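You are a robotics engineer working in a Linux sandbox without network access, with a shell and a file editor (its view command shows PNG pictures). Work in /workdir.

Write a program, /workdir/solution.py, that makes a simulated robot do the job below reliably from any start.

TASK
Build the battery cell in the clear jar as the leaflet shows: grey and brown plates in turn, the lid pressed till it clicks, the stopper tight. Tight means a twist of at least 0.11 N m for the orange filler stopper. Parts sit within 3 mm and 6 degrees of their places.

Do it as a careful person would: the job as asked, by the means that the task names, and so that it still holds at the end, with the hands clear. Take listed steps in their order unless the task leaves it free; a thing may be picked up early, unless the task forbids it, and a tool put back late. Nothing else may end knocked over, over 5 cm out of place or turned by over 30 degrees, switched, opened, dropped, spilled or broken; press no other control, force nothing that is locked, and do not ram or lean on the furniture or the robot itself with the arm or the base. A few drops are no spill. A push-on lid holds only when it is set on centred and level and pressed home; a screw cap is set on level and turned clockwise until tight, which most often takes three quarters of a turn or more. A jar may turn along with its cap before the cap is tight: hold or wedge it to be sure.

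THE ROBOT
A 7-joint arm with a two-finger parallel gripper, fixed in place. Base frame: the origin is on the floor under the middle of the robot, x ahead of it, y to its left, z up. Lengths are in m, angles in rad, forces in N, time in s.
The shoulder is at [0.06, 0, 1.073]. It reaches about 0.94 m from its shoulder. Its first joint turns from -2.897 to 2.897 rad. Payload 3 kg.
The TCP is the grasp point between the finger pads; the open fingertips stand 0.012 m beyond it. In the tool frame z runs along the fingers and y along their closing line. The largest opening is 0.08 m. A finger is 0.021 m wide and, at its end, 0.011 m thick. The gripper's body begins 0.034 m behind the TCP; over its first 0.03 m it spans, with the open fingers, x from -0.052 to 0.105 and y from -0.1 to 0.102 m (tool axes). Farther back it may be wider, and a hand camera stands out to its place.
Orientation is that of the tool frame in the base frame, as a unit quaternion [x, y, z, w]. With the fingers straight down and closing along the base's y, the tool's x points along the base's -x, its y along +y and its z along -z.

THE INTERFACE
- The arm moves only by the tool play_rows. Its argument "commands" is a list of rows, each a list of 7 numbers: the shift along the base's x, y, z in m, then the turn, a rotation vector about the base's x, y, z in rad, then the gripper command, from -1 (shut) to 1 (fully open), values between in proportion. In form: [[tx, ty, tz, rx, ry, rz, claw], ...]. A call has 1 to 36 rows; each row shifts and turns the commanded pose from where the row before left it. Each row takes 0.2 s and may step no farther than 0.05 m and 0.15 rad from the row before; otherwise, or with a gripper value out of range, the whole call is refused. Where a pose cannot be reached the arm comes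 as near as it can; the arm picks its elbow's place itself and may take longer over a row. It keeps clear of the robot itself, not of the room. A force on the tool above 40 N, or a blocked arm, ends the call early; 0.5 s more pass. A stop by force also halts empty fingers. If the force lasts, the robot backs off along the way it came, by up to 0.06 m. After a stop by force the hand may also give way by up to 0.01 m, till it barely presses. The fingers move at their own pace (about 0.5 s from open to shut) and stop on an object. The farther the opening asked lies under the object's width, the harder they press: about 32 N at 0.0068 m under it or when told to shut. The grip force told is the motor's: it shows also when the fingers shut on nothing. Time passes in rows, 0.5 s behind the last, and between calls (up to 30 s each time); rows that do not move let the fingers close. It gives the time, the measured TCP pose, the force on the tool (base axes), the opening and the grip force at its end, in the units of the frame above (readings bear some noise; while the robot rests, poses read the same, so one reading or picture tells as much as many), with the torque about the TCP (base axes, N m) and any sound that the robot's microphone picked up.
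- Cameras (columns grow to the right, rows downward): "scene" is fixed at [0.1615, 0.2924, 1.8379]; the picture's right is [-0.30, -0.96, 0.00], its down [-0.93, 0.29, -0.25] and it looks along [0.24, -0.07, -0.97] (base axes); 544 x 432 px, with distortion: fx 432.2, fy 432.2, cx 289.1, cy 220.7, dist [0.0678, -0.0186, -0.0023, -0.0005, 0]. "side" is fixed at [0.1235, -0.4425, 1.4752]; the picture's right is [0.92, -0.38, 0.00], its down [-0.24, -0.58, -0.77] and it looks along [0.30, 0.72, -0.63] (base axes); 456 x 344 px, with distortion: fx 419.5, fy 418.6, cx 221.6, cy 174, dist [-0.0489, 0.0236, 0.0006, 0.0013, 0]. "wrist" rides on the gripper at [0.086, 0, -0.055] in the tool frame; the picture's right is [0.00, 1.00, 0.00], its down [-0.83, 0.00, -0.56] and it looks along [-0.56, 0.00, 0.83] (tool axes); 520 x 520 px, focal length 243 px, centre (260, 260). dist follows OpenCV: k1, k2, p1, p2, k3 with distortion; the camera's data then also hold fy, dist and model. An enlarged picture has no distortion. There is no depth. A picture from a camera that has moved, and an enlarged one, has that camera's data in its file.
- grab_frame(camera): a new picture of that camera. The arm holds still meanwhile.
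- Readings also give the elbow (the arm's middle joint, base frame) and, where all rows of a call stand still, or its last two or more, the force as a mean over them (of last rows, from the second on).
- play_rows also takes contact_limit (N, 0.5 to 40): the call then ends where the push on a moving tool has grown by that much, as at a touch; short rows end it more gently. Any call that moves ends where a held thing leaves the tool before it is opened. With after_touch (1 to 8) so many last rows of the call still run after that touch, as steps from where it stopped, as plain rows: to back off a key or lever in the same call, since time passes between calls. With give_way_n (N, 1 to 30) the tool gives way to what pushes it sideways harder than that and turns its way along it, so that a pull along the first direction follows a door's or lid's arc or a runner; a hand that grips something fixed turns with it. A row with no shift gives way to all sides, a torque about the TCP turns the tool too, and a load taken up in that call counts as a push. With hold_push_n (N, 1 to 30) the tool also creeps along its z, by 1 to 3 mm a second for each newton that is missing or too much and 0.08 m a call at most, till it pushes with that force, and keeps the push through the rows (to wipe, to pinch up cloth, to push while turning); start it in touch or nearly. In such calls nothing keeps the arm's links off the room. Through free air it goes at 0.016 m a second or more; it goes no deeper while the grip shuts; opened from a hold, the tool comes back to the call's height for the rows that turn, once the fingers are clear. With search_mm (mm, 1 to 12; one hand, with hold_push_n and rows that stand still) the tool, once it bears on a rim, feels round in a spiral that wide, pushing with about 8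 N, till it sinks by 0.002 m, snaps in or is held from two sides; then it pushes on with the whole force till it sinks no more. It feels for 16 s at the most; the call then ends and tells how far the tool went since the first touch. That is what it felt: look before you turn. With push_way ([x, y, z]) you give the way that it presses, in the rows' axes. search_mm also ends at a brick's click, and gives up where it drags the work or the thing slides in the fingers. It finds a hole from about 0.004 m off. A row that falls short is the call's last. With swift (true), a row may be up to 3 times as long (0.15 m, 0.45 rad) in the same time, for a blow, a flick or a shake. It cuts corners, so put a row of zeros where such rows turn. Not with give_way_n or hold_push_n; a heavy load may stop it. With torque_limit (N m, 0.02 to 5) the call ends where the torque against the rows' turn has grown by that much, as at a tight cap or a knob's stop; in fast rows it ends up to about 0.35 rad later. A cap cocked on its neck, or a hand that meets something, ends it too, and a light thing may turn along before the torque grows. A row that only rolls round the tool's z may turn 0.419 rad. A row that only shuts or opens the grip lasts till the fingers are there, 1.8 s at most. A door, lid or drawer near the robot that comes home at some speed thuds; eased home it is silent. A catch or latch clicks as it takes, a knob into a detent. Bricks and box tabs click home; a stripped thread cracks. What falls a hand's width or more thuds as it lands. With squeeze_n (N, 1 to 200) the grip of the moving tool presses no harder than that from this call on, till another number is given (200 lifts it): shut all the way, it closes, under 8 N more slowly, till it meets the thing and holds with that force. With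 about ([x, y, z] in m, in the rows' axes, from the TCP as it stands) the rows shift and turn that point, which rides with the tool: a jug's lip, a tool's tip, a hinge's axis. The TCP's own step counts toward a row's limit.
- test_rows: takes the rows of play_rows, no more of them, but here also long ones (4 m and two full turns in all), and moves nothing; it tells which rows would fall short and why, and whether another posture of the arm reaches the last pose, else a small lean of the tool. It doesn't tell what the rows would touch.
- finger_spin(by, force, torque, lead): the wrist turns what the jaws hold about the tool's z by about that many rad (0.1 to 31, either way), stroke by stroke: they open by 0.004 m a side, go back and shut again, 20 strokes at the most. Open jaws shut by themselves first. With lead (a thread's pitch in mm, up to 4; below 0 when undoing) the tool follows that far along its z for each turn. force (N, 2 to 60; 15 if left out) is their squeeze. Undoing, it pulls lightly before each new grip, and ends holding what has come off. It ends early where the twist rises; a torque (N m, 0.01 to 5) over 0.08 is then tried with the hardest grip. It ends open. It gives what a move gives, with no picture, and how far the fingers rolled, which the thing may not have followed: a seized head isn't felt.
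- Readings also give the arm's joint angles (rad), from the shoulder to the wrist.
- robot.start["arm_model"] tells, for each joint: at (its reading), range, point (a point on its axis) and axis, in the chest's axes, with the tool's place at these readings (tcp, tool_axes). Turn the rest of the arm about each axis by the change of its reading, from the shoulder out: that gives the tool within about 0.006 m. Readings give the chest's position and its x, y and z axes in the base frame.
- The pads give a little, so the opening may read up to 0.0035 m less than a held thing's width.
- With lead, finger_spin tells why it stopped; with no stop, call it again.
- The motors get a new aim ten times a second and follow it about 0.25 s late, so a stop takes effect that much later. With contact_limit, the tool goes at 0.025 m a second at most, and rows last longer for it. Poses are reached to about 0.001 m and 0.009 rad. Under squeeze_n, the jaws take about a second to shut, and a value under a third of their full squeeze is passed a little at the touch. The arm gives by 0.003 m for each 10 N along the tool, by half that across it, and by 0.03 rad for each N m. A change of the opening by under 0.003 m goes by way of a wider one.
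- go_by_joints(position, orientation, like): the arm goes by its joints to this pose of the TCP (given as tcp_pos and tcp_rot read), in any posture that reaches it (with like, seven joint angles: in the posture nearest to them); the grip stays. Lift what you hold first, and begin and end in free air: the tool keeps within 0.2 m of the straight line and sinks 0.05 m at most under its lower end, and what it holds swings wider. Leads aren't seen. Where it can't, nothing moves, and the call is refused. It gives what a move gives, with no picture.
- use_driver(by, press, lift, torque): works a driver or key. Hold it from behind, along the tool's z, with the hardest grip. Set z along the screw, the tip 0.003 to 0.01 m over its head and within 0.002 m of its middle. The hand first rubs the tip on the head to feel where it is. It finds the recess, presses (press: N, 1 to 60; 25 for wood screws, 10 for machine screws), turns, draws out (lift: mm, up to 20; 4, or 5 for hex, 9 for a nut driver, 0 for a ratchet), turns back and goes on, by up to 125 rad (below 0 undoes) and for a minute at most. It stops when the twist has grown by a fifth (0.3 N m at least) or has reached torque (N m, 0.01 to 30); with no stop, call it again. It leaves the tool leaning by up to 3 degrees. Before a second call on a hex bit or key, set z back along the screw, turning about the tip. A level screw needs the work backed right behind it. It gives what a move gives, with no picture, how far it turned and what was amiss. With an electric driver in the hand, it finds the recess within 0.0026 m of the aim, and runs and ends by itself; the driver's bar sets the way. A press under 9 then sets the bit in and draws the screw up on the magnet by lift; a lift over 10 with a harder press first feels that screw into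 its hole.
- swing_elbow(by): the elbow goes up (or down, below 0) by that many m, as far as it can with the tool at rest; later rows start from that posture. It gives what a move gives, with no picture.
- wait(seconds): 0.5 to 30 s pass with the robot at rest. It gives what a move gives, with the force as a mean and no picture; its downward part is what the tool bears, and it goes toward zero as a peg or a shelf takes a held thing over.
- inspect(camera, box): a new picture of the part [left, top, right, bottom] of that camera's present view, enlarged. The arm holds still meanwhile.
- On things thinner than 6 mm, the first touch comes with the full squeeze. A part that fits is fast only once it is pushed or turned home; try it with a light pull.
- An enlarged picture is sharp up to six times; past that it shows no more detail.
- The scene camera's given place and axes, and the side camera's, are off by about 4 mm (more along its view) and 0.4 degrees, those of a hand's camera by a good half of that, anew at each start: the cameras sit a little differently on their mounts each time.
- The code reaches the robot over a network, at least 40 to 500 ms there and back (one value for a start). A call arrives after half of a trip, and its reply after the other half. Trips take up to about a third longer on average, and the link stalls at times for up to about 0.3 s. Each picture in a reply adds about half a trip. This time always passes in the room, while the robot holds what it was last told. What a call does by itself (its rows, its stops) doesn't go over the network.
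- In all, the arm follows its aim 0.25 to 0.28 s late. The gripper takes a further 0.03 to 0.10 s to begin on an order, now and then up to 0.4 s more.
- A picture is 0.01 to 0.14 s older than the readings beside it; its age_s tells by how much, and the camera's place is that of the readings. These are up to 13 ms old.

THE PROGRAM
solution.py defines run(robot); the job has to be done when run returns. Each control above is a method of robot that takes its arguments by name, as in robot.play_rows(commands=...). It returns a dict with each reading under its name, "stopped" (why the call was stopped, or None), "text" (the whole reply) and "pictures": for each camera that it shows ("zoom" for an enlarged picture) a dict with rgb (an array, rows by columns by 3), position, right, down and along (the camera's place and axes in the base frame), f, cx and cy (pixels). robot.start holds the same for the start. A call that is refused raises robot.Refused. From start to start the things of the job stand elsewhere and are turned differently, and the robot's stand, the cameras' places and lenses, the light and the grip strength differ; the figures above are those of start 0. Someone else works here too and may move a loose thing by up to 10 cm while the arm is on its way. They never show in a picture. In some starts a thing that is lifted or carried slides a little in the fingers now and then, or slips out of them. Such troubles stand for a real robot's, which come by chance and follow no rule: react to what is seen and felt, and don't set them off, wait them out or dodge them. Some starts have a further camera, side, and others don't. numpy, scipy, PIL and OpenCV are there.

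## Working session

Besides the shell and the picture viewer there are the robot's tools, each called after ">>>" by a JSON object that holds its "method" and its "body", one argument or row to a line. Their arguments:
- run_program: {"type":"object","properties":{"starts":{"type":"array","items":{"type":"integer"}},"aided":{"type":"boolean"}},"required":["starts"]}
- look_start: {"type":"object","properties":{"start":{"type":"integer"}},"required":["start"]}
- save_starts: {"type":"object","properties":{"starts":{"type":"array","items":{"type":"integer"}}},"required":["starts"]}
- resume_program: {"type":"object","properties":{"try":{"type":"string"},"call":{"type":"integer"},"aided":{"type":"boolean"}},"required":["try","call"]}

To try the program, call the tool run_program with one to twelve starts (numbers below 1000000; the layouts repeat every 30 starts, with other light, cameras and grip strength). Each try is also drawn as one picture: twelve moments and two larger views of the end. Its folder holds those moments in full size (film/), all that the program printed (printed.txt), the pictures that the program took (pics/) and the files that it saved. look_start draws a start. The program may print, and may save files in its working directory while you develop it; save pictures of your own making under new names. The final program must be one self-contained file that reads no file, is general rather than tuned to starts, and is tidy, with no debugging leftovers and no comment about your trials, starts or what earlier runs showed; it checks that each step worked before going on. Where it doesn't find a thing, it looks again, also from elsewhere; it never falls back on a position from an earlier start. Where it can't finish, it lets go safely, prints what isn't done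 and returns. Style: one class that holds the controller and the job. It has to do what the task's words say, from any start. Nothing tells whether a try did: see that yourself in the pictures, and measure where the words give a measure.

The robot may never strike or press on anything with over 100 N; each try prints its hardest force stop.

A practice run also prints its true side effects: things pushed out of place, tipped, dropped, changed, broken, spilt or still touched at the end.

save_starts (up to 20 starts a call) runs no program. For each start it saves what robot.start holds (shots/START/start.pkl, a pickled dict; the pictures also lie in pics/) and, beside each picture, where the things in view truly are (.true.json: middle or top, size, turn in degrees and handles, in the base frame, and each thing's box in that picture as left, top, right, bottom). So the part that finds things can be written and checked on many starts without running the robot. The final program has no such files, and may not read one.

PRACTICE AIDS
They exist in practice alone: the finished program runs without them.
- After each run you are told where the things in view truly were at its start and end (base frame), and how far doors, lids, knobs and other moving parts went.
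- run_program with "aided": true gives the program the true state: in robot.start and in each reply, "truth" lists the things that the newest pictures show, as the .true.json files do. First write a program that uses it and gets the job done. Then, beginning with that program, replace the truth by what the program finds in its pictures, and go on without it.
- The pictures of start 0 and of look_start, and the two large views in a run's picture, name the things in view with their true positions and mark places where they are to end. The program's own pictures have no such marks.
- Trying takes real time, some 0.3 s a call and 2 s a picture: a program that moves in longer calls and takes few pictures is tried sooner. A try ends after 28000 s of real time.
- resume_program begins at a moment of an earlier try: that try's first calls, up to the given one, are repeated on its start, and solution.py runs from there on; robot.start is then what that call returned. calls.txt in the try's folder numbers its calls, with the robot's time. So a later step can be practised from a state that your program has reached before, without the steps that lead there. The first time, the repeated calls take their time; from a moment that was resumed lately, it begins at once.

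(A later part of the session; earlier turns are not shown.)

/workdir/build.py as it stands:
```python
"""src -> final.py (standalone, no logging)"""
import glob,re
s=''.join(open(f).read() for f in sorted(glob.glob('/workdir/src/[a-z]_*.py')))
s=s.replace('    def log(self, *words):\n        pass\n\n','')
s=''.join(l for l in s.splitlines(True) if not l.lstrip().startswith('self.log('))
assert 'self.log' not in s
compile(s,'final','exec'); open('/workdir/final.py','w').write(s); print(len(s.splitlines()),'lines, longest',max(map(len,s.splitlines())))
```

```bash
cd /workdir; cat src/a_geo.py src/c_init.py
```

```text
"""Builds the battery cell: nine plates in turn, two straps, the lid and the filler stopper.

Every thing on the table has a model made of convex pieces. The models are searched for by
colour, fitted to the edges in the wrist camera's pictures, and used to plan grasps and paths
that keep clear of everything else. Poses are 4 x 4 matrices in the base frame, in metres;
the models are written in millimetres, with the origin in the middle of the underside.
"""
from itertools import product
from types import SimpleNamespace

import cv2
import numpy as np
from scipy.spatial import ConvexHull
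from scipy.spatial.distance import cdist
from scipy.spatial.transform import Rotation

MM = 0.001
DEG = np.pi / 180
X, Y, Z = np.eye(3)
DOWN = np.diag([-1.0, 1.0, -1.0, 1.0])

TABLE, WOOD, LEAD, BLACK, BROWN, CREAM, RED, BLUE, ORANGE, ANY, GLASS = range(11)
SIGHTS = np.array([(np.sqrt(1 - z * z) * np.cos(2.39996 * i), np.sqrt(1 - z * z) * np.sin(2.39996 * i), z)
                   for i, z in enumerate(np.linspace(-0.995, 0.995, 200))])


def pose(at=(0, 0, 0), turn=(0, 0, 0)):
    matrix = np.eye(4)
    matrix[:3, :3] = Rotation.from_rotvec(turn).as_matrix()
    matrix[:3, 3] = at
    return matrix


def shifted(matrix, by):
    return pose(by) @ matrix


def place(matrix, points):
    return points @ np.swapaxes(matrix[..., :3, :3], -1, -2) + matrix[..., None, :3, 3]


def lowest(shape, poses):
    """The height of a shape's lowest point, for one pose of it or many."""
    return (poses[..., 2, :3].astype(np.float32) @ shape.corners.T.astype(np.float32)).min(-1) + poses[..., 2, 3]


def difference(start, end):
    """The shift and the turn, in base axes, that lead from one pose to another."""
    turn = end[..., :3, :3] @ np.swapaxes(start[..., :3, :3], -1, -2)
    return np.concatenate([end[..., :3, 3] - start[..., :3, 3], Rotation.from_matrix(turn).as_rotvec()], -1)


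def nudged(matrix, step, pivot=(0, 0, 0)):
    """The pose after a step (shift, turn) in base axes; it turns about its own point `pivot`."""
    moved = np.broadcast_to(matrix, step.shape[:-1] + (4, 4)).copy()
    moved[..., :3, :3] = Rotation.from_rotvec(step[..., 3:]).as_matrix() @ matrix[..., :3, :3]
    moved[..., :3, 3] += step[..., :3] + (matrix[..., :3, :3] - moved[..., :3, :3]) @ np.asarray(pivot, float)
    return moved


def spread(shift, height, tilt, turn):
    """How far off a pose may be: sideways and in height (mm), in tilt and in turn (degrees)."""
    return np.array([shift * MM, shift * MM, height * MM, tilt * DEG, tilt * DEG, turn * DEG])


def unit(vectors):
    return vectors / np.maximum(np.linalg.norm(vectors, axis=-1, keepdims=True), 1e-12)


def batches(entries, size):
    """The entries in portions, which keep the arrays that are made from them small."""
    return [entries[start:start + size] for start in range(0, len(entries), size)]


def fittest(points, scores, radius, count):
    """Which entries score best, each counting less the more of the better ones lie within `radius` of it."""
    order = np.argsort(-scores)[:2500]
    crowd = np.tril(np.vstack([cdist(some, points[order]) < radius for some in np.array_split(points[order], 5)])).sum(1)
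    return order[np.argsort(-scores[order] * np.exp(-2 * crowd / count))[:count]]


def box_gaps(poses, halves, other_poses, other_halves):
    """How far apart pairs of boxes are at least, by the axis that separates them best."""
    turn = np.swapaxes(poses[:, :3, :3], 1, 2) @ other_poses[:, :3, :3]
    offset = np.einsum("nij,ni->nj", poses[:, :3, :3], other_poses[:, :3, 3] - poses[:, :3, 3])
    own, other = np.broadcast_to(np.eye(3), turn.shape), np.swapaxes(turn, 1, 2)
    axes = unit(np.concatenate([own, other, np.cross(own[:, :, None], other[:, None]).reshape(-1, 9, 3) + 1e-9], 1))
    return (np.abs(axes @ offset[..., None]) - np.abs(axes) @ halves[..., None]
            - np.abs(axes @ turn) @ other_halves[..., None]).max((1, 2))


def boxes_of(shape, poses, keep=slice(None)):
    """The poses and half sizes of a shape's boxes, for one pose of it or many."""
    middles, halves = shape.boxes[keep, 0], shape.boxes[keep, 1]
    frames = np.repeat(poses[..., None, :, :], len(middles), -3)
    frames[..., :3, 3] = place(poses, middles)
    return frames, halves


def point_gaps(points, boxes):
    """How far each point is from each of the boxes."""
    frames, halves = boxes
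    local = np.tensordot(points, frames[:, :3, :3], (-1, 1)) - np.einsum("bi,bij->bj", frames[:, :3, 3], frames[:, :3, :3])
    return np.linalg.norm(np.maximum(np.abs(local) - halves, 0), axis=-1)


def gaps_between(moving, fixed):
    """For each pose of the moving boxes, the least gap to the fixed ones (up to 0.05 m)."""
    (frames, halves), (fixed_frames, fixed_halves) = moving, fixed
    gaps = np.full(len(frames), 0.05)
    for some in batches(np.arange(len(frames)), 100):
        rough = point_gaps(frames[some, :, :3, 3], fixed) - np.linalg.norm(halves, axis=1)[:, None]
        n, a, b = np.nonzero(rough < 0.05)
        exact = box_gaps(frames[some[n], a], halves[a], fixed_frames[b], fixed_halves[b])
        np.minimum.at(gaps, some[n], np.maximum(exact, rough[n, a, b]))
    return gaps


def block(xs, ys, zs):
    return np.array(list(product(xs, ys, zs)), float)


def drum(radius, zs, x=0.0):
    angles = np.arange(0, 360, 15) * DEG
    return np.array([(x + r * np.cos(a), r * np.sin(a), z)
                     for r, z in zip(np.broadcast_to(radius, len(zs)), zs) for a in angles])


def cast(shape, eye, rays, through_glass=False):
    """For rays from one point, in the shape's frame: 1 / depth (0 for a miss) and the face hit."""
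    gap = shape.planes[:, 3] - shape.planes[:, :3] @ eye
    gap[np.abs(gap) < 1e-9] = 1e-9
    nearness = (shape.planes[:, :3] / gap[:, None]).astype(np.float32) @ rays.T.astype(np.float32)
    best, face = np.zeros(len(rays), np.float32), np.zeros(len(rays), int)
    for faces in shape.pieces:
        front, back = faces[gap[faces] < 0], faces[gap[faces] > 0]
        if len(front) == 0 or (through_glass and shape.colours[faces[0]] == GLASS):
            continue
        entry = nearness[front].min(0)
        hit = np.flatnonzero(entry > np.maximum(nearness[back].max(0), best))
        best[hit] = entry[hit]
        face[hit] = front[nearness[front][:, hit].argmin(0)]
    return best, face


def make_shape(*solids):
    """A model from convex solids, each given as (colour, corner points in mm)."""
    planes, colours, pieces, edges, triangles, boxes = [], [], [], [], [], []
    for colour, corners in solids:
        corners = np.asarray(corners, float) * MM
        hull = ConvexHull(corners)
        faces, face_of = np.unique(np.round(hull.equations, 6) + 0.0, axis=0, return_inverse=True)
        pieces.append(len(planes) + np.arange(len(faces)))
        planes.extend(faces * [1, 1, 1, -1])
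        colours.extend([colour] * len(faces))
        low, high = corners.min(0), corners.max(0)
        if min(high - low) > 0.5 * MM and (colour == GLASS or solids[0][0] != GLASS):
            boxes.append([(low + high) / 2, (high - low) / 2])
        if colour == GLASS:
            continue
        for i, simplex in enumerate(hull.simplices):
            triangles.append((corners[simplex], hull.equations[i, :3], colour))
            for k, j in enumerate(hull.neighbors[i]):
                a, b = corners[np.delete(simplex, k)]
                if j > i and face_of[i] != face_of[j] and np.linalg.norm(b - a) > 0.9 * MM:
                    edges.append((a, b, hull.equations[i, :3], hull.equations[j, :3]))
    corners = np.vstack([points for _, points in solids]) * MM
    middle = (corners.min(0) + corners.max(0)) / 2
    shape = SimpleNamespace(planes=np.array(planes), colours=np.array(colours), pieces=pieces, solids=solids,
                            boxes=np.array(boxes), corners=corners[ConvexHull(corners).vertices], middle=middle,
                            radius=np.linalg.norm(corners - middle, axis=1).max())
    shape.edges = np.array([(a + t * (b - a), unit(b - a), left, right) for a, b, left, right in edges
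                            for n in [int(np.linalg.norm(b - a) / min(shape.radius / 16, 5 * MM)) + 1]
                            for t in (np.arange(n) + 0.5) / n]).reshape(-1, 4, 3)
    shape.spots, shape.spot_colours, shape.spot_areas = surface_spots(shape, triangles)
    return shape


def surface_spots(shape, triangles, count=500):
    """Points strewn over a shape, their colours, and the area each shows towards each of SIGHTS."""
    corners, normals, colours = (np.array(column) for column in zip(*triangles))
    areas = np.linalg.norm(np.cross(corners[:, 1] - corners[:, 0], corners[:, 2] - corners[:, 0]), axis=1) / 2
    areas *= (colours != ANY) * np.where(np.isin(colours, (RED, BLUE)), 3, 1)
    if not areas.any():
        return None, None, None
    chosen = np.searchsorted(np.cumsum(areas), (np.arange(count) + 0.5) / count * areas.sum())
    a, b = np.sqrt(np.arange(count) * 0.7548777 % 1), np.arange(count) * 0.5698403 % 1
    spots = np.einsum("kn,nkd->nd", [1 - a, a * (1 - b), a * b], corners[chosen])
    shown = np.array([np.maximum(normals[chosen] @ sight, 0) * (nearness < 1.0003) * (shape.colours[face] == colours[chosen])
                      for sight in SIGHTS for nearness, face in [cast(shape, sight, spots - sight, shape.colours[0] == GLASS)]])
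    seen = shown.max(0) > 0.3
    return spots[seen].astype(np.float32), colours[chosen][seen], (shown[:, seen] * areas.sum() / count).astype(np.float32)


class CellBuilder:
    """Controls the arm and does the job. A step that goes wrong raises RuntimeError."""

    def __init__(self, robot):
        self.robot = robot
        self.random = np.random.default_rng(0)
        self.things = {}
        self.held = None
        self.sounds = ""
        self.collisions = 0
        self.shaken = False
        self.table = TABLE_HEIGHT
        self.table_shade = self.chart = None
        self.mount_error = np.eye(4)
        self.opening = 0.08
        self.note(robot.start)
        self.wrist = self.view_of(robot.start["pictures"]["wrist"])
        self.mount = np.linalg.inv(self.tool) @ self.wrist.given
        arm = robot.start["arm_model"]
        chest = pose(robot.start["chest position"])
        chest[:3, :3] = np.transpose(robot.start["chest axes"])
        self.joint_points = place(chest, np.array(arm["point"]))
        self.joint_axes = unit(np.array(arm["axis"]) @ chest[:3, :3].T)
        self.joint_zero = np.array(arm["at"])
        self.joint_range = np.transpose(arm["range"]) + [[0.08], [-0.08]]
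        self.joint_range[0, 3] = 0.7
        self.tool_zero = self.tool
        self.shoulder = self.joint_points[0]
        self.work = self.bearing(self.tool[:3, 3])

    def placed(self):
        """The things whose places are known."""
        return [thing for thing in self.things.values() if thing.pose is not None]

    def add(self, name, kind, at=None):
        self.things[name] = SimpleNamespace(name=name, kind=kind, shape=SHAPES[kind], pose=at, last=None, losses=0, rack=None, done=False)
        return self.things[name]

    def middle(self, thing):
        return place(thing.pose, thing.shape.middle[None])[0]

    def from_jar(self, thing):
        """How far a thing is from the jar's axis; 0 while its place isn't known."""
        return 0 if thing.pose is None else np.linalg.norm((self.middle(thing) - self.middle(self.things["jar"]))[:2])

    def where(self, berth):
        return self.things[berth.host].pose @ berth.at

    def lose(self, thing, why):
        """Gives up a thing's pose, so that it will be searched for, and ends the step."""
        thing.last, thing.pose = self.middle(thing), None
        thing.losses += 1
        raise RuntimeError(f"the {thing.name} {why}")

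    # ------------------------------------------------------------------ the arm

    def note(self, reply):
        """Takes over the readings of a reply."""
        self.tool = pose(reply["tcp_pos"], Rotation.from_quat(reply["tcp_rot"]).as_rotvec())
        self.width, self.joints = reply["width"], np.array(reply["joint angles"])
        self.force = np.array(reply.get("mean force") or reply["force"])
        self.sounds += str(reply.get("heard") or "")
        self.collisions += "passed its limit" in str(reply.get("stopped"))
        if self.held:
            self.held.thing.pose = self.tool @ self.held.at
            if self.width < self.held.width - min(5 * MM, self.held.width / 2) or "left the tool" in str(reply["stopped"]):
                thing, self.held, self.shaken = self.held.thing, None, True
                self.lose(thing, "slipped out of the fingers")
        return reply

    def forward(self, joints):
        """Tool poses, and points and directions of the joint axes, for rows of joint angles."""
        motion = np.tile(np.eye(4), (len(joints), 1, 1))
        points, axes = [], []
        for point, axis, angle in zip(self.joint_points, self.joint_axes, (joints - self.joint_zero).T):
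            points.append(motion[:, :3, :3] @ point + motion[:, :3, 3])
            axes.append(motion[:, :3, :3] @ axis)
            motion = motion @ nudged(np.eye(4), np.outer(angle, np.r_[0, 0, 0, axis]), point)
        return motion @ self.tool_zero, np.stack(points, 1), np.stack(axes, 1)

    def inverse(self, tools):
        """Joint angles with the elbow up for tool poses, and whether they reach them."""
        away = tools[:, :3, 3] - 0.2 * tools[:, :3, 2] - self.shoulder
        joints = np.tile([0, 0.3, 0, 2.0, 0, 0.9, 0], (len(tools), 1))
        joints[:, 0] = np.arctan2(away[:, 1], away[:, 0])
        twist = Rotation.from_matrix(np.swapaxes(self.forward(joints)[0][:, :3, :3], 1, 2) @ tools[:, :3, :3]).as_quat()
        seam = self.joint_range[:, 6].mean() - np.pi
        joints[:, 6] = (2 * np.arctan2(twist[:, 2], twist[:, 3]) - seam) % (2 * np.pi) + seam
        for pull in np.linspace(0.5, -0.2, 36).clip(0):
            joints = joints.clip(*self.joint_range)
            reached, points, axes = self.forward(joints)
            error = difference(reached, tools)
            slopes = np.concatenate([np.cross(axes, reached[:, None, :3, 3] - points), 0.3 * axes], 2)
            drift = -pull * joints * [0, 0, 0.5, 0, 0.15, 0, 0]
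            wanted = error * [1, 1, 1, 0.3, 0.3, 0.3] - np.einsum("nj,njd->nd", drift, slopes)
            gram = np.swapaxes(slopes, 1, 2) @ slopes + (1e-4 + 2e-3 * pull) * np.eye(6)
            step = drift + (slopes @ np.linalg.solve(gram, wanted[..., None]))[..., 0]
            joints = joints + step / np.maximum(np.abs(step).max(1, keepdims=True) / 0.4, 1)
        return joints.clip(*self.joint_range), np.all(np.abs(error) < np.repeat([0.5 * MM, 0.2 * DEG], 3), axis=1)

    def hand_things(self, tool, width, finger=FINGER):
        places = [tool @ pose(turn=Z * turn) @ pose(Y * width / 2) for turn in (0, np.pi)]
        return [SimpleNamespace(shape=finger, pose=at) for at in places] + [SimpleNamespace(shape=HAND, pose=tool)]

    def obstacles(self, but=()):
        """The boxes of all known things, without the table."""
        boxes = [boxes_of(thing.shape, thing.pose) for thing in self.placed() if all(thing is not other for other in but)]
        boxes.append((pose(-9 * Z)[None], np.zeros((1, 3))))
        return tuple(np.concatenate(column) for column in zip(*boxes))

    def table_box(self, raised=0.0):
        return pose(Z * (self.table + raised - 0.1))[None], np.array([[2, 2, 0.1]])

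    def hand_gaps(self, tools, width, fixed):
        parts = self.hand_things(tools, width, FINGER_HULL)
        return np.min([gaps_between(boxes_of(part.shape, part.pose), fixed) for part in parts], axis=0)

    def arm_gaps(self, joints, fixed):
        """The gaps between the boxes and the balls laid round the wrist and the forearm."""
        tools, points, axes = self.forward(joints)
        balls = np.concatenate([tools[:, None, :3, 3] - WRIST_BALLS[:, :1] * tools[:, None, :3, 2],
                                points[:, 5:6] + (FOREARM_BALLS[:, :2] * [-1, 1]) @ axes[:, 4:6]], 1)
        radii = np.r_[WRIST_BALLS[:, -1], FOREARM_BALLS[:, -1]]
        return np.concatenate([(point_gaps(some, fixed).min(2) - radii).min(1) for some in batches(balls, 500)])

    def gaps(self, tools, joints, raised=0.0):
        """How much room the arm, the hand and what it holds have at these poses, over a table `raised` so much."""
        carried = [self.held.thing] if self.held else []
        fixed = tuple(np.concatenate(pair) for pair in zip(self.obstacles(carried), self.table_box(raised)))
        room = np.minimum(self.hand_gaps(tools, max(self.width, self.opening), fixed), self.arm_gaps(joints, fixed))
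        for thing in carried:
            room = np.minimum(room, gaps_between(boxes_of(thing.shape, tools @ self.held.at), fixed))
        return room

    def line(self, start, end, step, turn=0.12):
        """Poses along the straight way from `start` (left out) to `end`."""
        way = difference(start, end)
        count = int(max(np.linalg.norm(way[:3]) / step, np.linalg.norm(way[3:]) / turn)) + 1
        return list(nudged(start, np.outer(np.arange(1, count + 1) / count, way)))

    def follow(self, poses, **options):
        """Plays the poses as rows. Returns why the arm stopped early, or None."""
        claw = self.opening / 0.04 - 1
        while poses:
            part, poses = poses[:30], poses[30:]
            part = self.line(self.tool, part[0], 0.048, 0.145) + part[1:]
            rows = [[*step, claw] for step in difference(np.array([self.tool] + part[:-1]), np.array(part)).tolist()]
            if not poses:
                rows.append([0, 0, 0, 0, 0, 0, claw])
            reply = self.note(self.robot.play_rows(commands=rows, **options))
            if reply["stopped"]:
                return reply["stopped"]
        return None

    def off(self, target):
        """How far the tool is from a pose, a turn counting as at 0.1 m."""
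        return np.linalg.norm(difference(self.tool, target) * [1, 1, 1, 0.1, 0.1, 0.1])

    def move(self, target, step=0.03, within=3 * MM, **options):
        """A straight move through free air."""
        for _ in range(3):
            stopped = self.follow(self.line(self.tool, target, step), **options)
            if stopped:
                raise RuntimeError(f"the hand met something ({stopped})")
            if self.off(target) < within:
                return
        if self.off(target) > 4 * MM:
            raise RuntimeError("the arm falls short of its aim")

    def set_opening(self, opening):
        self.opening = float(np.clip(opening, 0, 0.08))
        self.note(self.robot.play_rows(commands=[[0, 0, 0, 0, 0, 0, self.opening / 0.04 - 1]], squeeze_n=200))

    def squeeze(self, force, rows=5):
        """Holds on with no more than this force from now on."""
        self.note(self.robot.play_rows(commands=[[0, 0, 0, 0, 0, 0, -1]] * rows, squeeze_n=force))

    def route(self, target, margin):
        """The lowest way up, across and down to a pose that keeps `margin` from everything, or None."""
        ends = np.array([self.tool, target])
        end_joints, reachable = self.inverse(ends)
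        if not reachable[1]:
            return None
        end_joints[0] = self.joints
        least = np.minimum(self.gaps(ends, end_joints) - 2 * MM, margin)
        inwards = unit((self.shoulder - ends[:, :3, 3]) * [1, 1, 0])
        for rise in (None, 0, 0.02, 0.04, 0.07, 0.1, 0.15, 0.2, 0.3):
            tops, top_joints = ends.copy(), end_joints.copy()
            for k in (0, 1) if rise is not None else ():
                lift = Z * (ends[:, 2, 3].max() + rise - ends[k, 2, 3])
                tries = np.array([shifted(ends[k], lift + inwards[k] * pull) for pull in (0, 0.02, 0.05, 0.1, 0.15)])
                joints, reachable = self.inverse(tries)
                if reachable.any() and lift[2] > MM:
                    tops[k], top_joints[k] = tries[reachable.argmax()], joints[reachable.argmax()]
            sweep = np.linspace(*top_joints, 200)
            across = self.forward(sweep)[0]
            across[:, :3, 3] += np.linspace(*(tops - across[[0, -1]])[:, :3, 3], 200)
            steps = difference(across[:-1], across[1:])
            effort = np.cumsum(np.maximum(np.linalg.norm(steps[:, :3], axis=1) / 0.036, np.linalg.norm(steps[:, 3:], axis=1) / 0.11))
            up, down = self.line(ends[0], tops[0], 0.012), self.line(tops[1], target, 0.012)
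            local = rise is None and np.linalg.norm(difference(*ends)[:3]) < 0.06
            if (self.gaps(across[::4], sweep[::4], 0 if local else CRUISE).min() >= (min(least) if local else margin)
                    and self.gaps(np.array(up), np.linspace(end_joints[0], top_joints[0], len(up))).min() >= least[0]
                    and self.gaps(np.array(down), np.linspace(top_joints[1], end_joints[1], len(down))).min() >= least[1]):
                rows = list(across[1:][np.flatnonzero(np.diff(effort.astype(int)))]) + [tops[1]]
                return self.line(ends[0], tops[0], 0.036) + rows + self.line(tops[1], target, 0.03)
        return None

    def travel(self, target, within=3 * MM):
        """Goes to a pose by a way that is clear. If the arm's own choice of posture leaves it short twice, by its joints."""
        for _ in range(2):
            if abs(self.joints[2]) > 0.5 and abs(self.inverse(self.tool[None])[0][0, 2]) < 0.25:
                self.note(self.robot.swing_elbow(by=0.2))
            poses = self.route(target, 0.025) or self.route(target, 0.01)
            if poses is None:
                raise RuntimeError("there is no clear way")
            stopped = self.follow(poses)
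            if stopped:
                raise RuntimeError(f"the hand met something ({stopped})")
            if self.off(target) < 0.01:
                break
        else:
            self.note(self.robot.go_by_joints(position=target[:3, 3].tolist(), like=self.inverse(target[None])[0][0].tolist(),
                                              orientation=Rotation.from_matrix(target[:3, :3]).as_quat().tolist()))
        if self.off(target) > within:
            self.move(target, within=within)
```

```bash
cd /workdir; python3 build.py; python3 -m pyflakes final.py 2>&1 | head; python3 - <<'E'
import ast,re,collections
s=open('final.py').read(); t=ast.parse(s)
names=collections.Counter(n.id for n in ast.walk(t) if isinstance(n,ast.Name) and isinstance(n.ctx,ast.Load))
attrs=collections.Counter(n.attr for n in ast.walk(t) if isinstance(n,ast.Attribute) and isinstance(n.ctx,ast.Load))
for n in t.body:
    if isinstance(n,ast.FunctionDef) and not names[n.name]: print('unused fn',n.name)
    if isinstance(n,ast.Assign):
        for x in ast.walk(n.targets[0]):
            if isinstance(x,ast.Name) and isinstance(x.ctx,ast.Store) and not names[x.id]: print('unused const',x.id)
    if isinstance(n,ast.ClassDef):
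        for m in n.body:
            if isinstance(m,ast.FunctionDef):
                if not attrs[m.name]: print('unused method',m.name)
                st={x.id for x in ast.walk(m) if isinstance(x,ast.Name) and isinstance(x.ctx,ast.Store)}|{a.arg for a in m.args.args}
                ld={x.id for x in ast.walk(m) if isinstance(x,ast.Name) and isinstance(x.ctx,ast.Load)}
                if st-ld-{'_','self'}: print('unused local',m.name,st-ld-{'_'})
for n in ast.walk(t):
    if isinstance(n,ast.Attribute) and isinstance(n.ctx,ast.Store) and not attrs[n.attr]: print('unused attr',n.attr)
print([i+1 for i,l in enumerate(s.splitlines()) if len(l)>140])
print(re.findall(r'.*(?:open\(|pickle|truth|import |print\().*',s))
E
```

```text
1637 lines, longest 147
python3.13: No module named pyflakes
unused method __init__
unused fn run
unused attr force
[1096, 1556]
['from itertools import product', 'from types import SimpleNamespace', 'import cv2', 'import numpy as np', 'from scipy.spatial import ConvexHull', 'from scipy.spatial.distance import cdist', 'from scipy.spatial.transform import Rotation', '                print(f"Trying again, as {trouble}.")', '            print("The cell is built.")', '            print(f"Giving up, as {trouble}. Not done: {\', \'.join(to_do)}.")', '            print(f"The hand could not be cleared, as {trouble}.")']
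```

```bash
cd /workdir; cat src/d_see.py | grep -v "^ *self.log("
```

```text
    # ------------------------------------------------------------------ seeing

    def view_of(self, picture):
        given = np.eye(4)
        given[:3] = np.column_stack([picture[key] for key in ("right", "down", "along", "position")])
        return SimpleNamespace(given=given, f=picture["f"], centre=np.array([picture["cx"], picture["cy"]]),
                               rgb=cv2.GaussianBlur(picture["rgb"].astype(np.float32), (0, 0), 0.7),
                               hand=self.hand_things(self.tool, self.width), chance=None)

    def project(self, view, points):
        """Pixels and depths of points."""
        local = place(np.linalg.inv(view.given @ self.mount_error).astype(points.dtype), points)
        depth = np.maximum(local[..., 2], 1e-3)
        return local[..., :2] * (view.f / depth[..., None]) + view.centre.astype(points.dtype), depth

    def rays(self, view, pixels):
        """The camera's place, and the rays through pixels, each of depth 1."""
        camera = view.given @ self.mount_error
        return camera[:3, 3], np.column_stack([(pixels - view.centre) / view.f, np.ones(len(pixels))]) @ camera[:3, :3].T

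    def trace(self, view, pixels, things, through_glass=False):
        """What the models put at these pixels: depth, colour, normal and the number of the thing."""
        eye, rays = self.rays(view, pixels)
        nearness = np.maximum(rays[:, 2] / (self.table - 2 * MM - eye[2]), 1e-3)
        colour, normal, owner = np.full(len(rays), TABLE), np.tile(Z, (len(rays), 1)), np.full(len(rays), -1)
        ways = unit(rays)
        for number, thing in enumerate(things + view.hand):
            turn, shape = thing.pose[:3, :3], thing.shape
            towards = turn @ shape.middle + thing.pose[:3, 3] - eye
            for near in batches(np.flatnonzero(towards @ towards - (ways @ towards) ** 2 < shape.radius ** 2), 20000):
                found, face = cast(shape, (eye - thing.pose[:3, 3]) @ turn, rays[near] @ turn, through_glass)
                wins = found > nearness[near]
                near, face = near[wins], face[wins]
                nearness[near], colour[near], owner[near] = found[wins], shape.colours[face], number
                normal[near] = shape.planes[face, :3] @ turn.T
        return 1 / nearness, colour, normal, owner

    def chances(self, rgb):
        """For each pixel and colour of the palette, how well they agree, from 0 to 1."""
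        logs = np.log(rgb + 4) - self.table_shade
        tint = np.stack([logs[..., 0] - logs[..., 1], logs[..., 2] - logs[..., 1], logs.mean(-1)], -1)
        trust = np.minimum(np.exp((tint[..., 2:] + 0.5) * [1.1, 1.1, 0]), 1)
        misfit = np.stack([(((tint - mean) * scale * trust) ** 2).sum(-1) for mean, scale in PALETTE], -1)
        agreement = (1 + misfit / 6) ** -4
        agreement[..., LEAD] = np.maximum(agreement[..., LEAD], 0.7 * agreement[..., BLACK])  # lead looks black in shade
        return (agreement / np.maximum(agreement.max(-1, keepdims=True), 0.008)).astype(np.float32)

    def edge_clues(self, thing, view, reach):
        """The thing's visible edge points, each with the picture's best edges within `reach` of it."""
        things = [thing] + [other for other in self.placed() if other is not thing]
        camera = view.given @ self.mount_error
        points = place(thing.pose, thing.shape.edges[:, 0])
        along, left, right = np.moveaxis(thing.shape.edges[:, 1:] @ thing.pose[:3, :3].T, 1, 0)
        sight = unit(points - camera[:3, 3])
        faces_left, faces_right = (left * sight).sum(1) < 0, (right * sight).sum(1) < 0
        sheet = np.cross(sight, along)
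        pixels, depth = self.project(view, points)
        keep = (faces_left != faces_right) | (faces_left & ((left * right).sum(1) < 0.8))
        keep &= (np.linalg.norm(sheet, axis=1) > 0.25) & (depth > 0.03)
        keep &= np.all((pixels > 5) & (pixels < np.array(view.rgb.shape[1::-1]) - 6), axis=1)
        points, pixels, depth, sheet = points[keep], pixels[keep], depth[keep], sheet[keep]
        across = unit(sheet @ camera[:3, :2])
        traced = self.trace(view, np.vstack([pixels, pixels - 2.5 * across, pixels + 2.5 * across]), things, True)
        far, colour, normal, owner = (np.stack(np.split(values, 3)) for values in traced)
        keep = (far[0] > depth - 1.2 * MM) & np.any(owner[1:] == 0, axis=0) & np.all(owner < len(things), axis=0)
        keep &= (colour[1] != colour[2]) | ((normal[1] * normal[2]).sum(1) < 0.8)
        if keep.sum() < 6:
            return None
        points, pixels, across, colour, owner = points[keep], pixels[keep], across[keep], colour[1:, keep], owner[1:, keep]
        size = depth[keep] / view.f
        steps = np.arange(-int(reach / size.min()) - 6, int(reach / size.min()) + 7)
        line = pixels[:, None] + steps[:, None] * across[:, None]
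        sideways = across[:, None, ::-1] * [1, -1]
        profile = np.mean([cv2.remap(view.rgb, (line + k * sideways).astype(np.float32), None, cv2.INTER_LINEAR,
                                     borderMode=cv2.BORDER_REPLICATE) for k in (-1.5, 0, 1.5)], axis=0)
        slope = np.linalg.norm(profile[:, 4:-2] - profile[:, 2:-4], axis=-1)
        contrast = (slope / (0.05 * profile[:, 3:-3].mean(-1) + 2.5)) ** 2
        strength = contrast / (contrast + 1)
        chance = np.pad(self.chances(profile), ((0, 0), (0, 0), (0, 1)))
        rows = np.arange(len(points))
        for side, beside in enumerate((chance[:, :-6], chance[:, 6:])):
            mine, other = beside[rows, :, colour[side]], beside[rows, :, colour[1 - side]]
            mine[colour[side] == ANY] = 1
            expected = (owner[side] == 0) | (colour[0] == colour[1])
            strength *= 0.2 + 0.8 * np.where(expected[:, None], mine, 1 - other * (1 - mine))
        before, peak, after = slope[:, :-2], slope[:, 1:-1], slope[:, 2:]
        strength = strength[:, 1:-1] * ((peak > before) & (peak >= after))
        offset = steps[4:-4] + 0.5 * (after - before) / np.maximum(2 * peak - before - after, 1e-6)
        best = np.argsort(-strength, axis=1)[:, :4]
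        way = np.column_stack([across, -((pixels - view.centre) * across).sum(1) / view.f]) @ camera[:3, :3].T
        return SimpleNamespace(points=points, way=way, offsets=offset[rows[:, None], best] * size[:, None],
                               strengths=strength[rows[:, None], best], blur=np.maximum(0.8 * size, 0.25 * MM),
                               weight=np.full(len(points), min(1.0, 60 / len(points))), camera=camera)

    def fit(self, thing, views, doubt, reach, axes=np.eye(3), calibrate=False):
        """Moves a thing's pose onto the edges in the views. `doubt` tells how far off it may be
        (shift and turn, along `axes`). With `calibrate` the camera's mount is fitted as well.
        Returns the share of its visible edges that the pictures bear out."""
        basis = np.kron(np.eye(2), axes) * doubt
        known = np.zeros(12 if calibrate else 6)
        reaches = [max(reach / 2.2 ** k, 1.2 * MM) for k in range(int(np.log(max(reach / MM, 1)) / 0.79) + 2)]
        for reach in reaches:
            clues = [clue for clue in (self.edge_clues(thing, view, reach) for view in views) if clue]
            if not clues:
                return 0.0
            middle = place(thing.pose, thing.shape.middle[None])
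            slopes = []
            for clue in clues:
                slope = [np.hstack([clue.way, np.cross(clue.points - middle, clue.way)]) @ basis]
                if calibrate:
                    lever = np.cross(clue.points - clue.camera[:3, 3], clue.way)
                    slope.append(-np.hstack([clue.way @ clue.camera[:3, :3], lever @ clue.camera[:3, :3]]) * MOUNT_SPREAD)
                slopes.append(np.hstack(slope))
            offsets, strengths, blur, weight = (np.concatenate([getattr(clue, key) for clue in clues])
                                                for key in ("offsets", "strengths", "blur", "weight"))
            step, support = self.best_step(np.vstack(slopes), offsets, strengths, blur, weight, known, reach)
            known += step
            thing.pose = nudged(thing.pose, basis @ step[:6], thing.shape.middle)
            if calibrate:
                self.mount_error = self.mount_error @ pose(*np.split(step[6:] * MOUNT_SPREAD, 2))
        return support

    def best_step(self, slopes, offsets, strengths, blur, weight, known, reach):
        """The step, in units of its spread, that brings most edge points onto edges of the picture."""
        def agreement(steps, tolerance):
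            miss = (offsets - (steps @ slopes.T)[..., None]) / np.maximum(blur, tolerance)[:, None]
            return strengths * np.exp(-0.5 * np.minimum(miss ** 2, 40))

        step = np.zeros(len(known))
        stiffness = slopes.T @ (slopes * weight[:, None])
        scatter = np.linalg.cholesky(np.linalg.inv(stiffness / weight.sum() * len(step) / reach ** 2 * 3 + np.eye(len(step))))
        for scale in (1, 0.5, 0.25) if reach > 1.5 * MM else ():
            tries = step + np.vstack([0 * step, self.random.normal(size=(250, len(step))) @ scatter.T * scale])
            merit = agreement(tries, reach * scale / 4).max(-1) @ weight - 0.25 * ((known + tries) ** 2).sum(1)
            step = tries[merit.argmax()]
        for tolerance in np.geomspace(reach / 5, reach / 10, 6):
            share = agreement(step, 1.5 * np.maximum(blur, tolerance))
            share *= (weight / np.maximum(blur, tolerance) ** 2 / (share.sum(1) + 0.15))[:, None]
            step = np.linalg.solve(slopes.T @ (slopes * share.sum(1)[:, None]) + np.eye(len(step)),
                                   slopes.T @ (share * offsets).sum(1) - known)
        return step, agreement(step, 2 * blur).max(1) @ weight / weight.sum()

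    def evidence(self, view, known):
        """Maps of how much better each colour explains the picture than the known things do, and of their depth."""
        stride = 1 if view.f < 400 else 3
        if view.chance is None:
            view.chance = self.chances(view.rgb[::stride, ::stride]).astype(np.float16)
        chance = view.chance.astype(np.float32)
        rows, columns = np.indices(chance.shape[:2], np.int16)
        pixels = np.column_stack([columns.ravel(), rows.ravel()]) * stride
        depth, colour, _, owner = (values.reshape(*rows.shape, -1)[..., 0] for values in self.trace(view, pixels, known))
        glassy = colour == GLASS
        depth[glassy], colour[glassy] = self.trace(view, pixels[glassy.ravel()], known, True)[:2]
        expected = np.take_along_axis(chance, np.minimum(colour, ORANGE)[..., None], -1)
        expected[glassy] = np.maximum(expected[glassy], chance[glassy, CREAM, None])  # glass looks milky
        gain = np.maximum(chance - np.maximum(expected, 0.3), -0.45)
        blended = cv2.morphologyEx(np.uint8(owner < 0), cv2.MORPH_GRADIENT, np.ones((5, 5))) > 0
        gain[blended, LEAD] = np.minimum(gain[blended, LEAD], 0)  # any outline against the table looks grey
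        printed = [number for number, thing in enumerate(known) if thing.kind == "leaflet"]
        gain[(colour == ANY) & ~glassy | np.isin(owner, printed)] = 0
        bare = cv2.morphologyEx(np.uint8(chance[..., TABLE] > 0.8), cv2.MORPH_OPEN, np.ones((7, 7)))
        table = np.zeros_like(bare)
        if bare.any():
            cv2.fillConvexPoly(table, cv2.convexHull(cv2.findNonZero(bare)), 1)
        beyond = ((table == 0) & (owner < 0))[..., None] & (np.arange(len(PALETTE)) != CREAM)
        gain[beyond] = np.minimum(gain[beyond], 0)
        return SimpleNamespace(view=view, stride=stride, gain=np.pad(gain.astype(np.float16), ((1, 1), (1, 1), (0, 0))),
                               depth=np.pad(depth.astype(np.float32), 1), pixels=pixels, counts=np.pad((gain != 0).any(-1), 1))

    def colour_score(self, shape, poses, maps, every=1, by_pixels=False):
        """For each pose: the evidence that the shape gathers there, and the most it could."""
        spots, colours = shape.spots[::every], shape.spot_colours[::every]
        gathered, most = np.zeros((2, len(poses)))
        for chunk in batches(np.arange(len(poses)), 1000):
            points = place(poses[chunk].astype(np.float32), spots)
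            for seen in maps:
                sight = np.einsum("nij,ni->nj", poses[chunk, :3, :3], seen.view.given[:3, 3] - poses[chunk, :3, 3])
                area = shape.spot_areas[:, ::every][((sight - shape.middle) @ SIGHTS.T).argmax(1)]
                pixels, depth = self.project(seen.view, points)
                column, row = (np.clip(pixels[..., k] / seen.stride + 1.5, 0, seen.depth.shape[1 - k] - 1).astype(int)
                               for k in (0, 1))
                area = area / (depth ** 2 if by_pixels else 1) * (depth < seen.depth[row, column] + 0.012)
                gathered[chunk] += (area * seen.gain[row, column, colours]).sum(1)
                most[chunk] += (area * seen.counts[row, column]).sum(1) * 0.7
        return gathered, most + 1e-9

    def guesses(self, shape, maps, rests, count):
        """Poses that put some spot of the shape on a pixel of its colour. Without `rests`, in any posture."""
        poses = np.tile(np.eye(4), (count, 1, 1))
        if rests is None:
            poses[:, :3, :3] = Rotation.random(count, random_state=self.random).as_matrix()
        else:
            yaw = Rotation.from_rotvec(self.random.uniform(-np.pi, np.pi, (count, 1)) * Z)
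            poses[:, :3, :3] = (yaw * Rotation.from_rotvec(self.random.choice(np.array(rests, float), count))).as_matrix()
        poses[:, 2, 3] = self.table - lowest(shape, poses)
        if rests is None:
            poses[:, 2, 3] += self.random.choice([0, 0, 0, 0.01, 0.026, 0.026, 0.026, 0.05, 0.09, 0.11, 0.135], count)
        spot = self.random.integers(len(shape.spots), size=count)
        points = place(poses, shape.spots[spot, None])[:, 0]
        source = self.random.integers(len(maps), size=count)
        for (number, seen), colour in product(enumerate(maps), np.unique(shape.spot_colours)):
            which = np.flatnonzero((source == number) & (shape.spot_colours[spot] == colour))
            weights = np.maximum(cv2.blur(seen.gain[1:-1, 1:-1, colour].astype(float), (5, 5)), 0).ravel() ** 2 + 1e-12
            eye, rays = self.rays(seen.view, seen.pixels[self.random.choice(len(weights), len(which), p=weights / weights.sum())])
            reach = (points[which, 2] - eye[2]) / np.minimum(rays[:, 2], -0.05)
            poses[which, :2, 3] = (eye + rays * reach[:, None] - points[which])[:, :2]
        return poses

    def supported(self, shape, poses):
        """For each pose, whether the shape is low enough to rest on the table or on a thing beside it."""
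        frames, halves = self.obstacles([thing for thing in self.placed() if thing.kind == "leaflet"])
        tops = frames[:, 2, 3] + (np.abs(frames[:, 2, :3]) * halves).sum(1)
        beside = cdist(place(poses, shape.middle[None])[:, 0, :2], frames[:, :2, 3]) < shape.radius + halves.max(1)
        return lowest(shape, poses) < np.where(beside, tops, self.table).max(1) + 5 * MM

    def hunt(self, shape, maps, rests, near=None):
        """The likeliest few poses of a shape by colour, if given within (point, radius) `near`."""
        poses = self.guesses(shape, maps, rests, 12000 if rests else 80000)
        poses = poses[self.supported(shape, poses)]
        if near is not None:
            poses = poses[np.linalg.norm(place(poses, shape.middle[None])[:, 0, :2] - near[0][:2], axis=1) < near[1]]
        if len(poses) == 0:
            return []
        scores = self.colour_score(shape, poses, maps, 4, not rests)[0]
        freedom = np.array([1, 1, 0, 0, 0, 1]) if rests else np.ones(6)
        for keep, scale in zip((240, 240, 160, 120, 80, 60, 50, 50, 40, 40), np.geomspace(0.25, 0.025, 10)):
            poses = poses[fittest(place(poses, shape.middle[None])[:, 0], scores, shape.radius * 0.7, keep)]
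            steps = self.random.normal(size=(len(poses), 14 if rests else 30, 6)) * freedom * scale
            steps *= self.random.uniform(0.3, 1.2, steps.shape[:2] + (1,)) * np.repeat([shape.radius * 0.7, 1], 3)
            steps[:, 0] = 0
            steps[:, 1] = [0, 0, 0, 0, 0, np.pi]
            tries = nudged(np.repeat(poses, steps.shape[1], 0), steps.reshape(-1, 6), shape.middle)
            tries[:, 2, 3] += np.maximum(self.table - lowest(shape, tries), 0)
            merit = self.colour_score(shape, tries, maps, 2 if keep > 100 else 1, not rests)[0]
            merit = (merit * self.supported(shape, tries)).reshape(steps.shape[:2])
            poses, scores = tries[merit.argmax(1) + np.arange(len(poses)) * steps.shape[1]], merit.max(1)
        corners, best = place(poses, shape.corners), []
        for k in np.argsort(-scores):
            nearby = np.linalg.norm((corners - corners[k]).mean(1), axis=1) < shape.radius
            if (scores[k] > max(0.75 * scores[nearby].max(), 0.3 * scores.max(), 0)
                    and all(np.abs(corners[k] - corners[other]).max() > shape.radius / 4 for other in best)):
                best.append(k)
        best = np.array(best, int)
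        return list(poses[best[fittest(corners[best].mean(1), scores[best], shape.radius, 6 if rests else 8)]])
```

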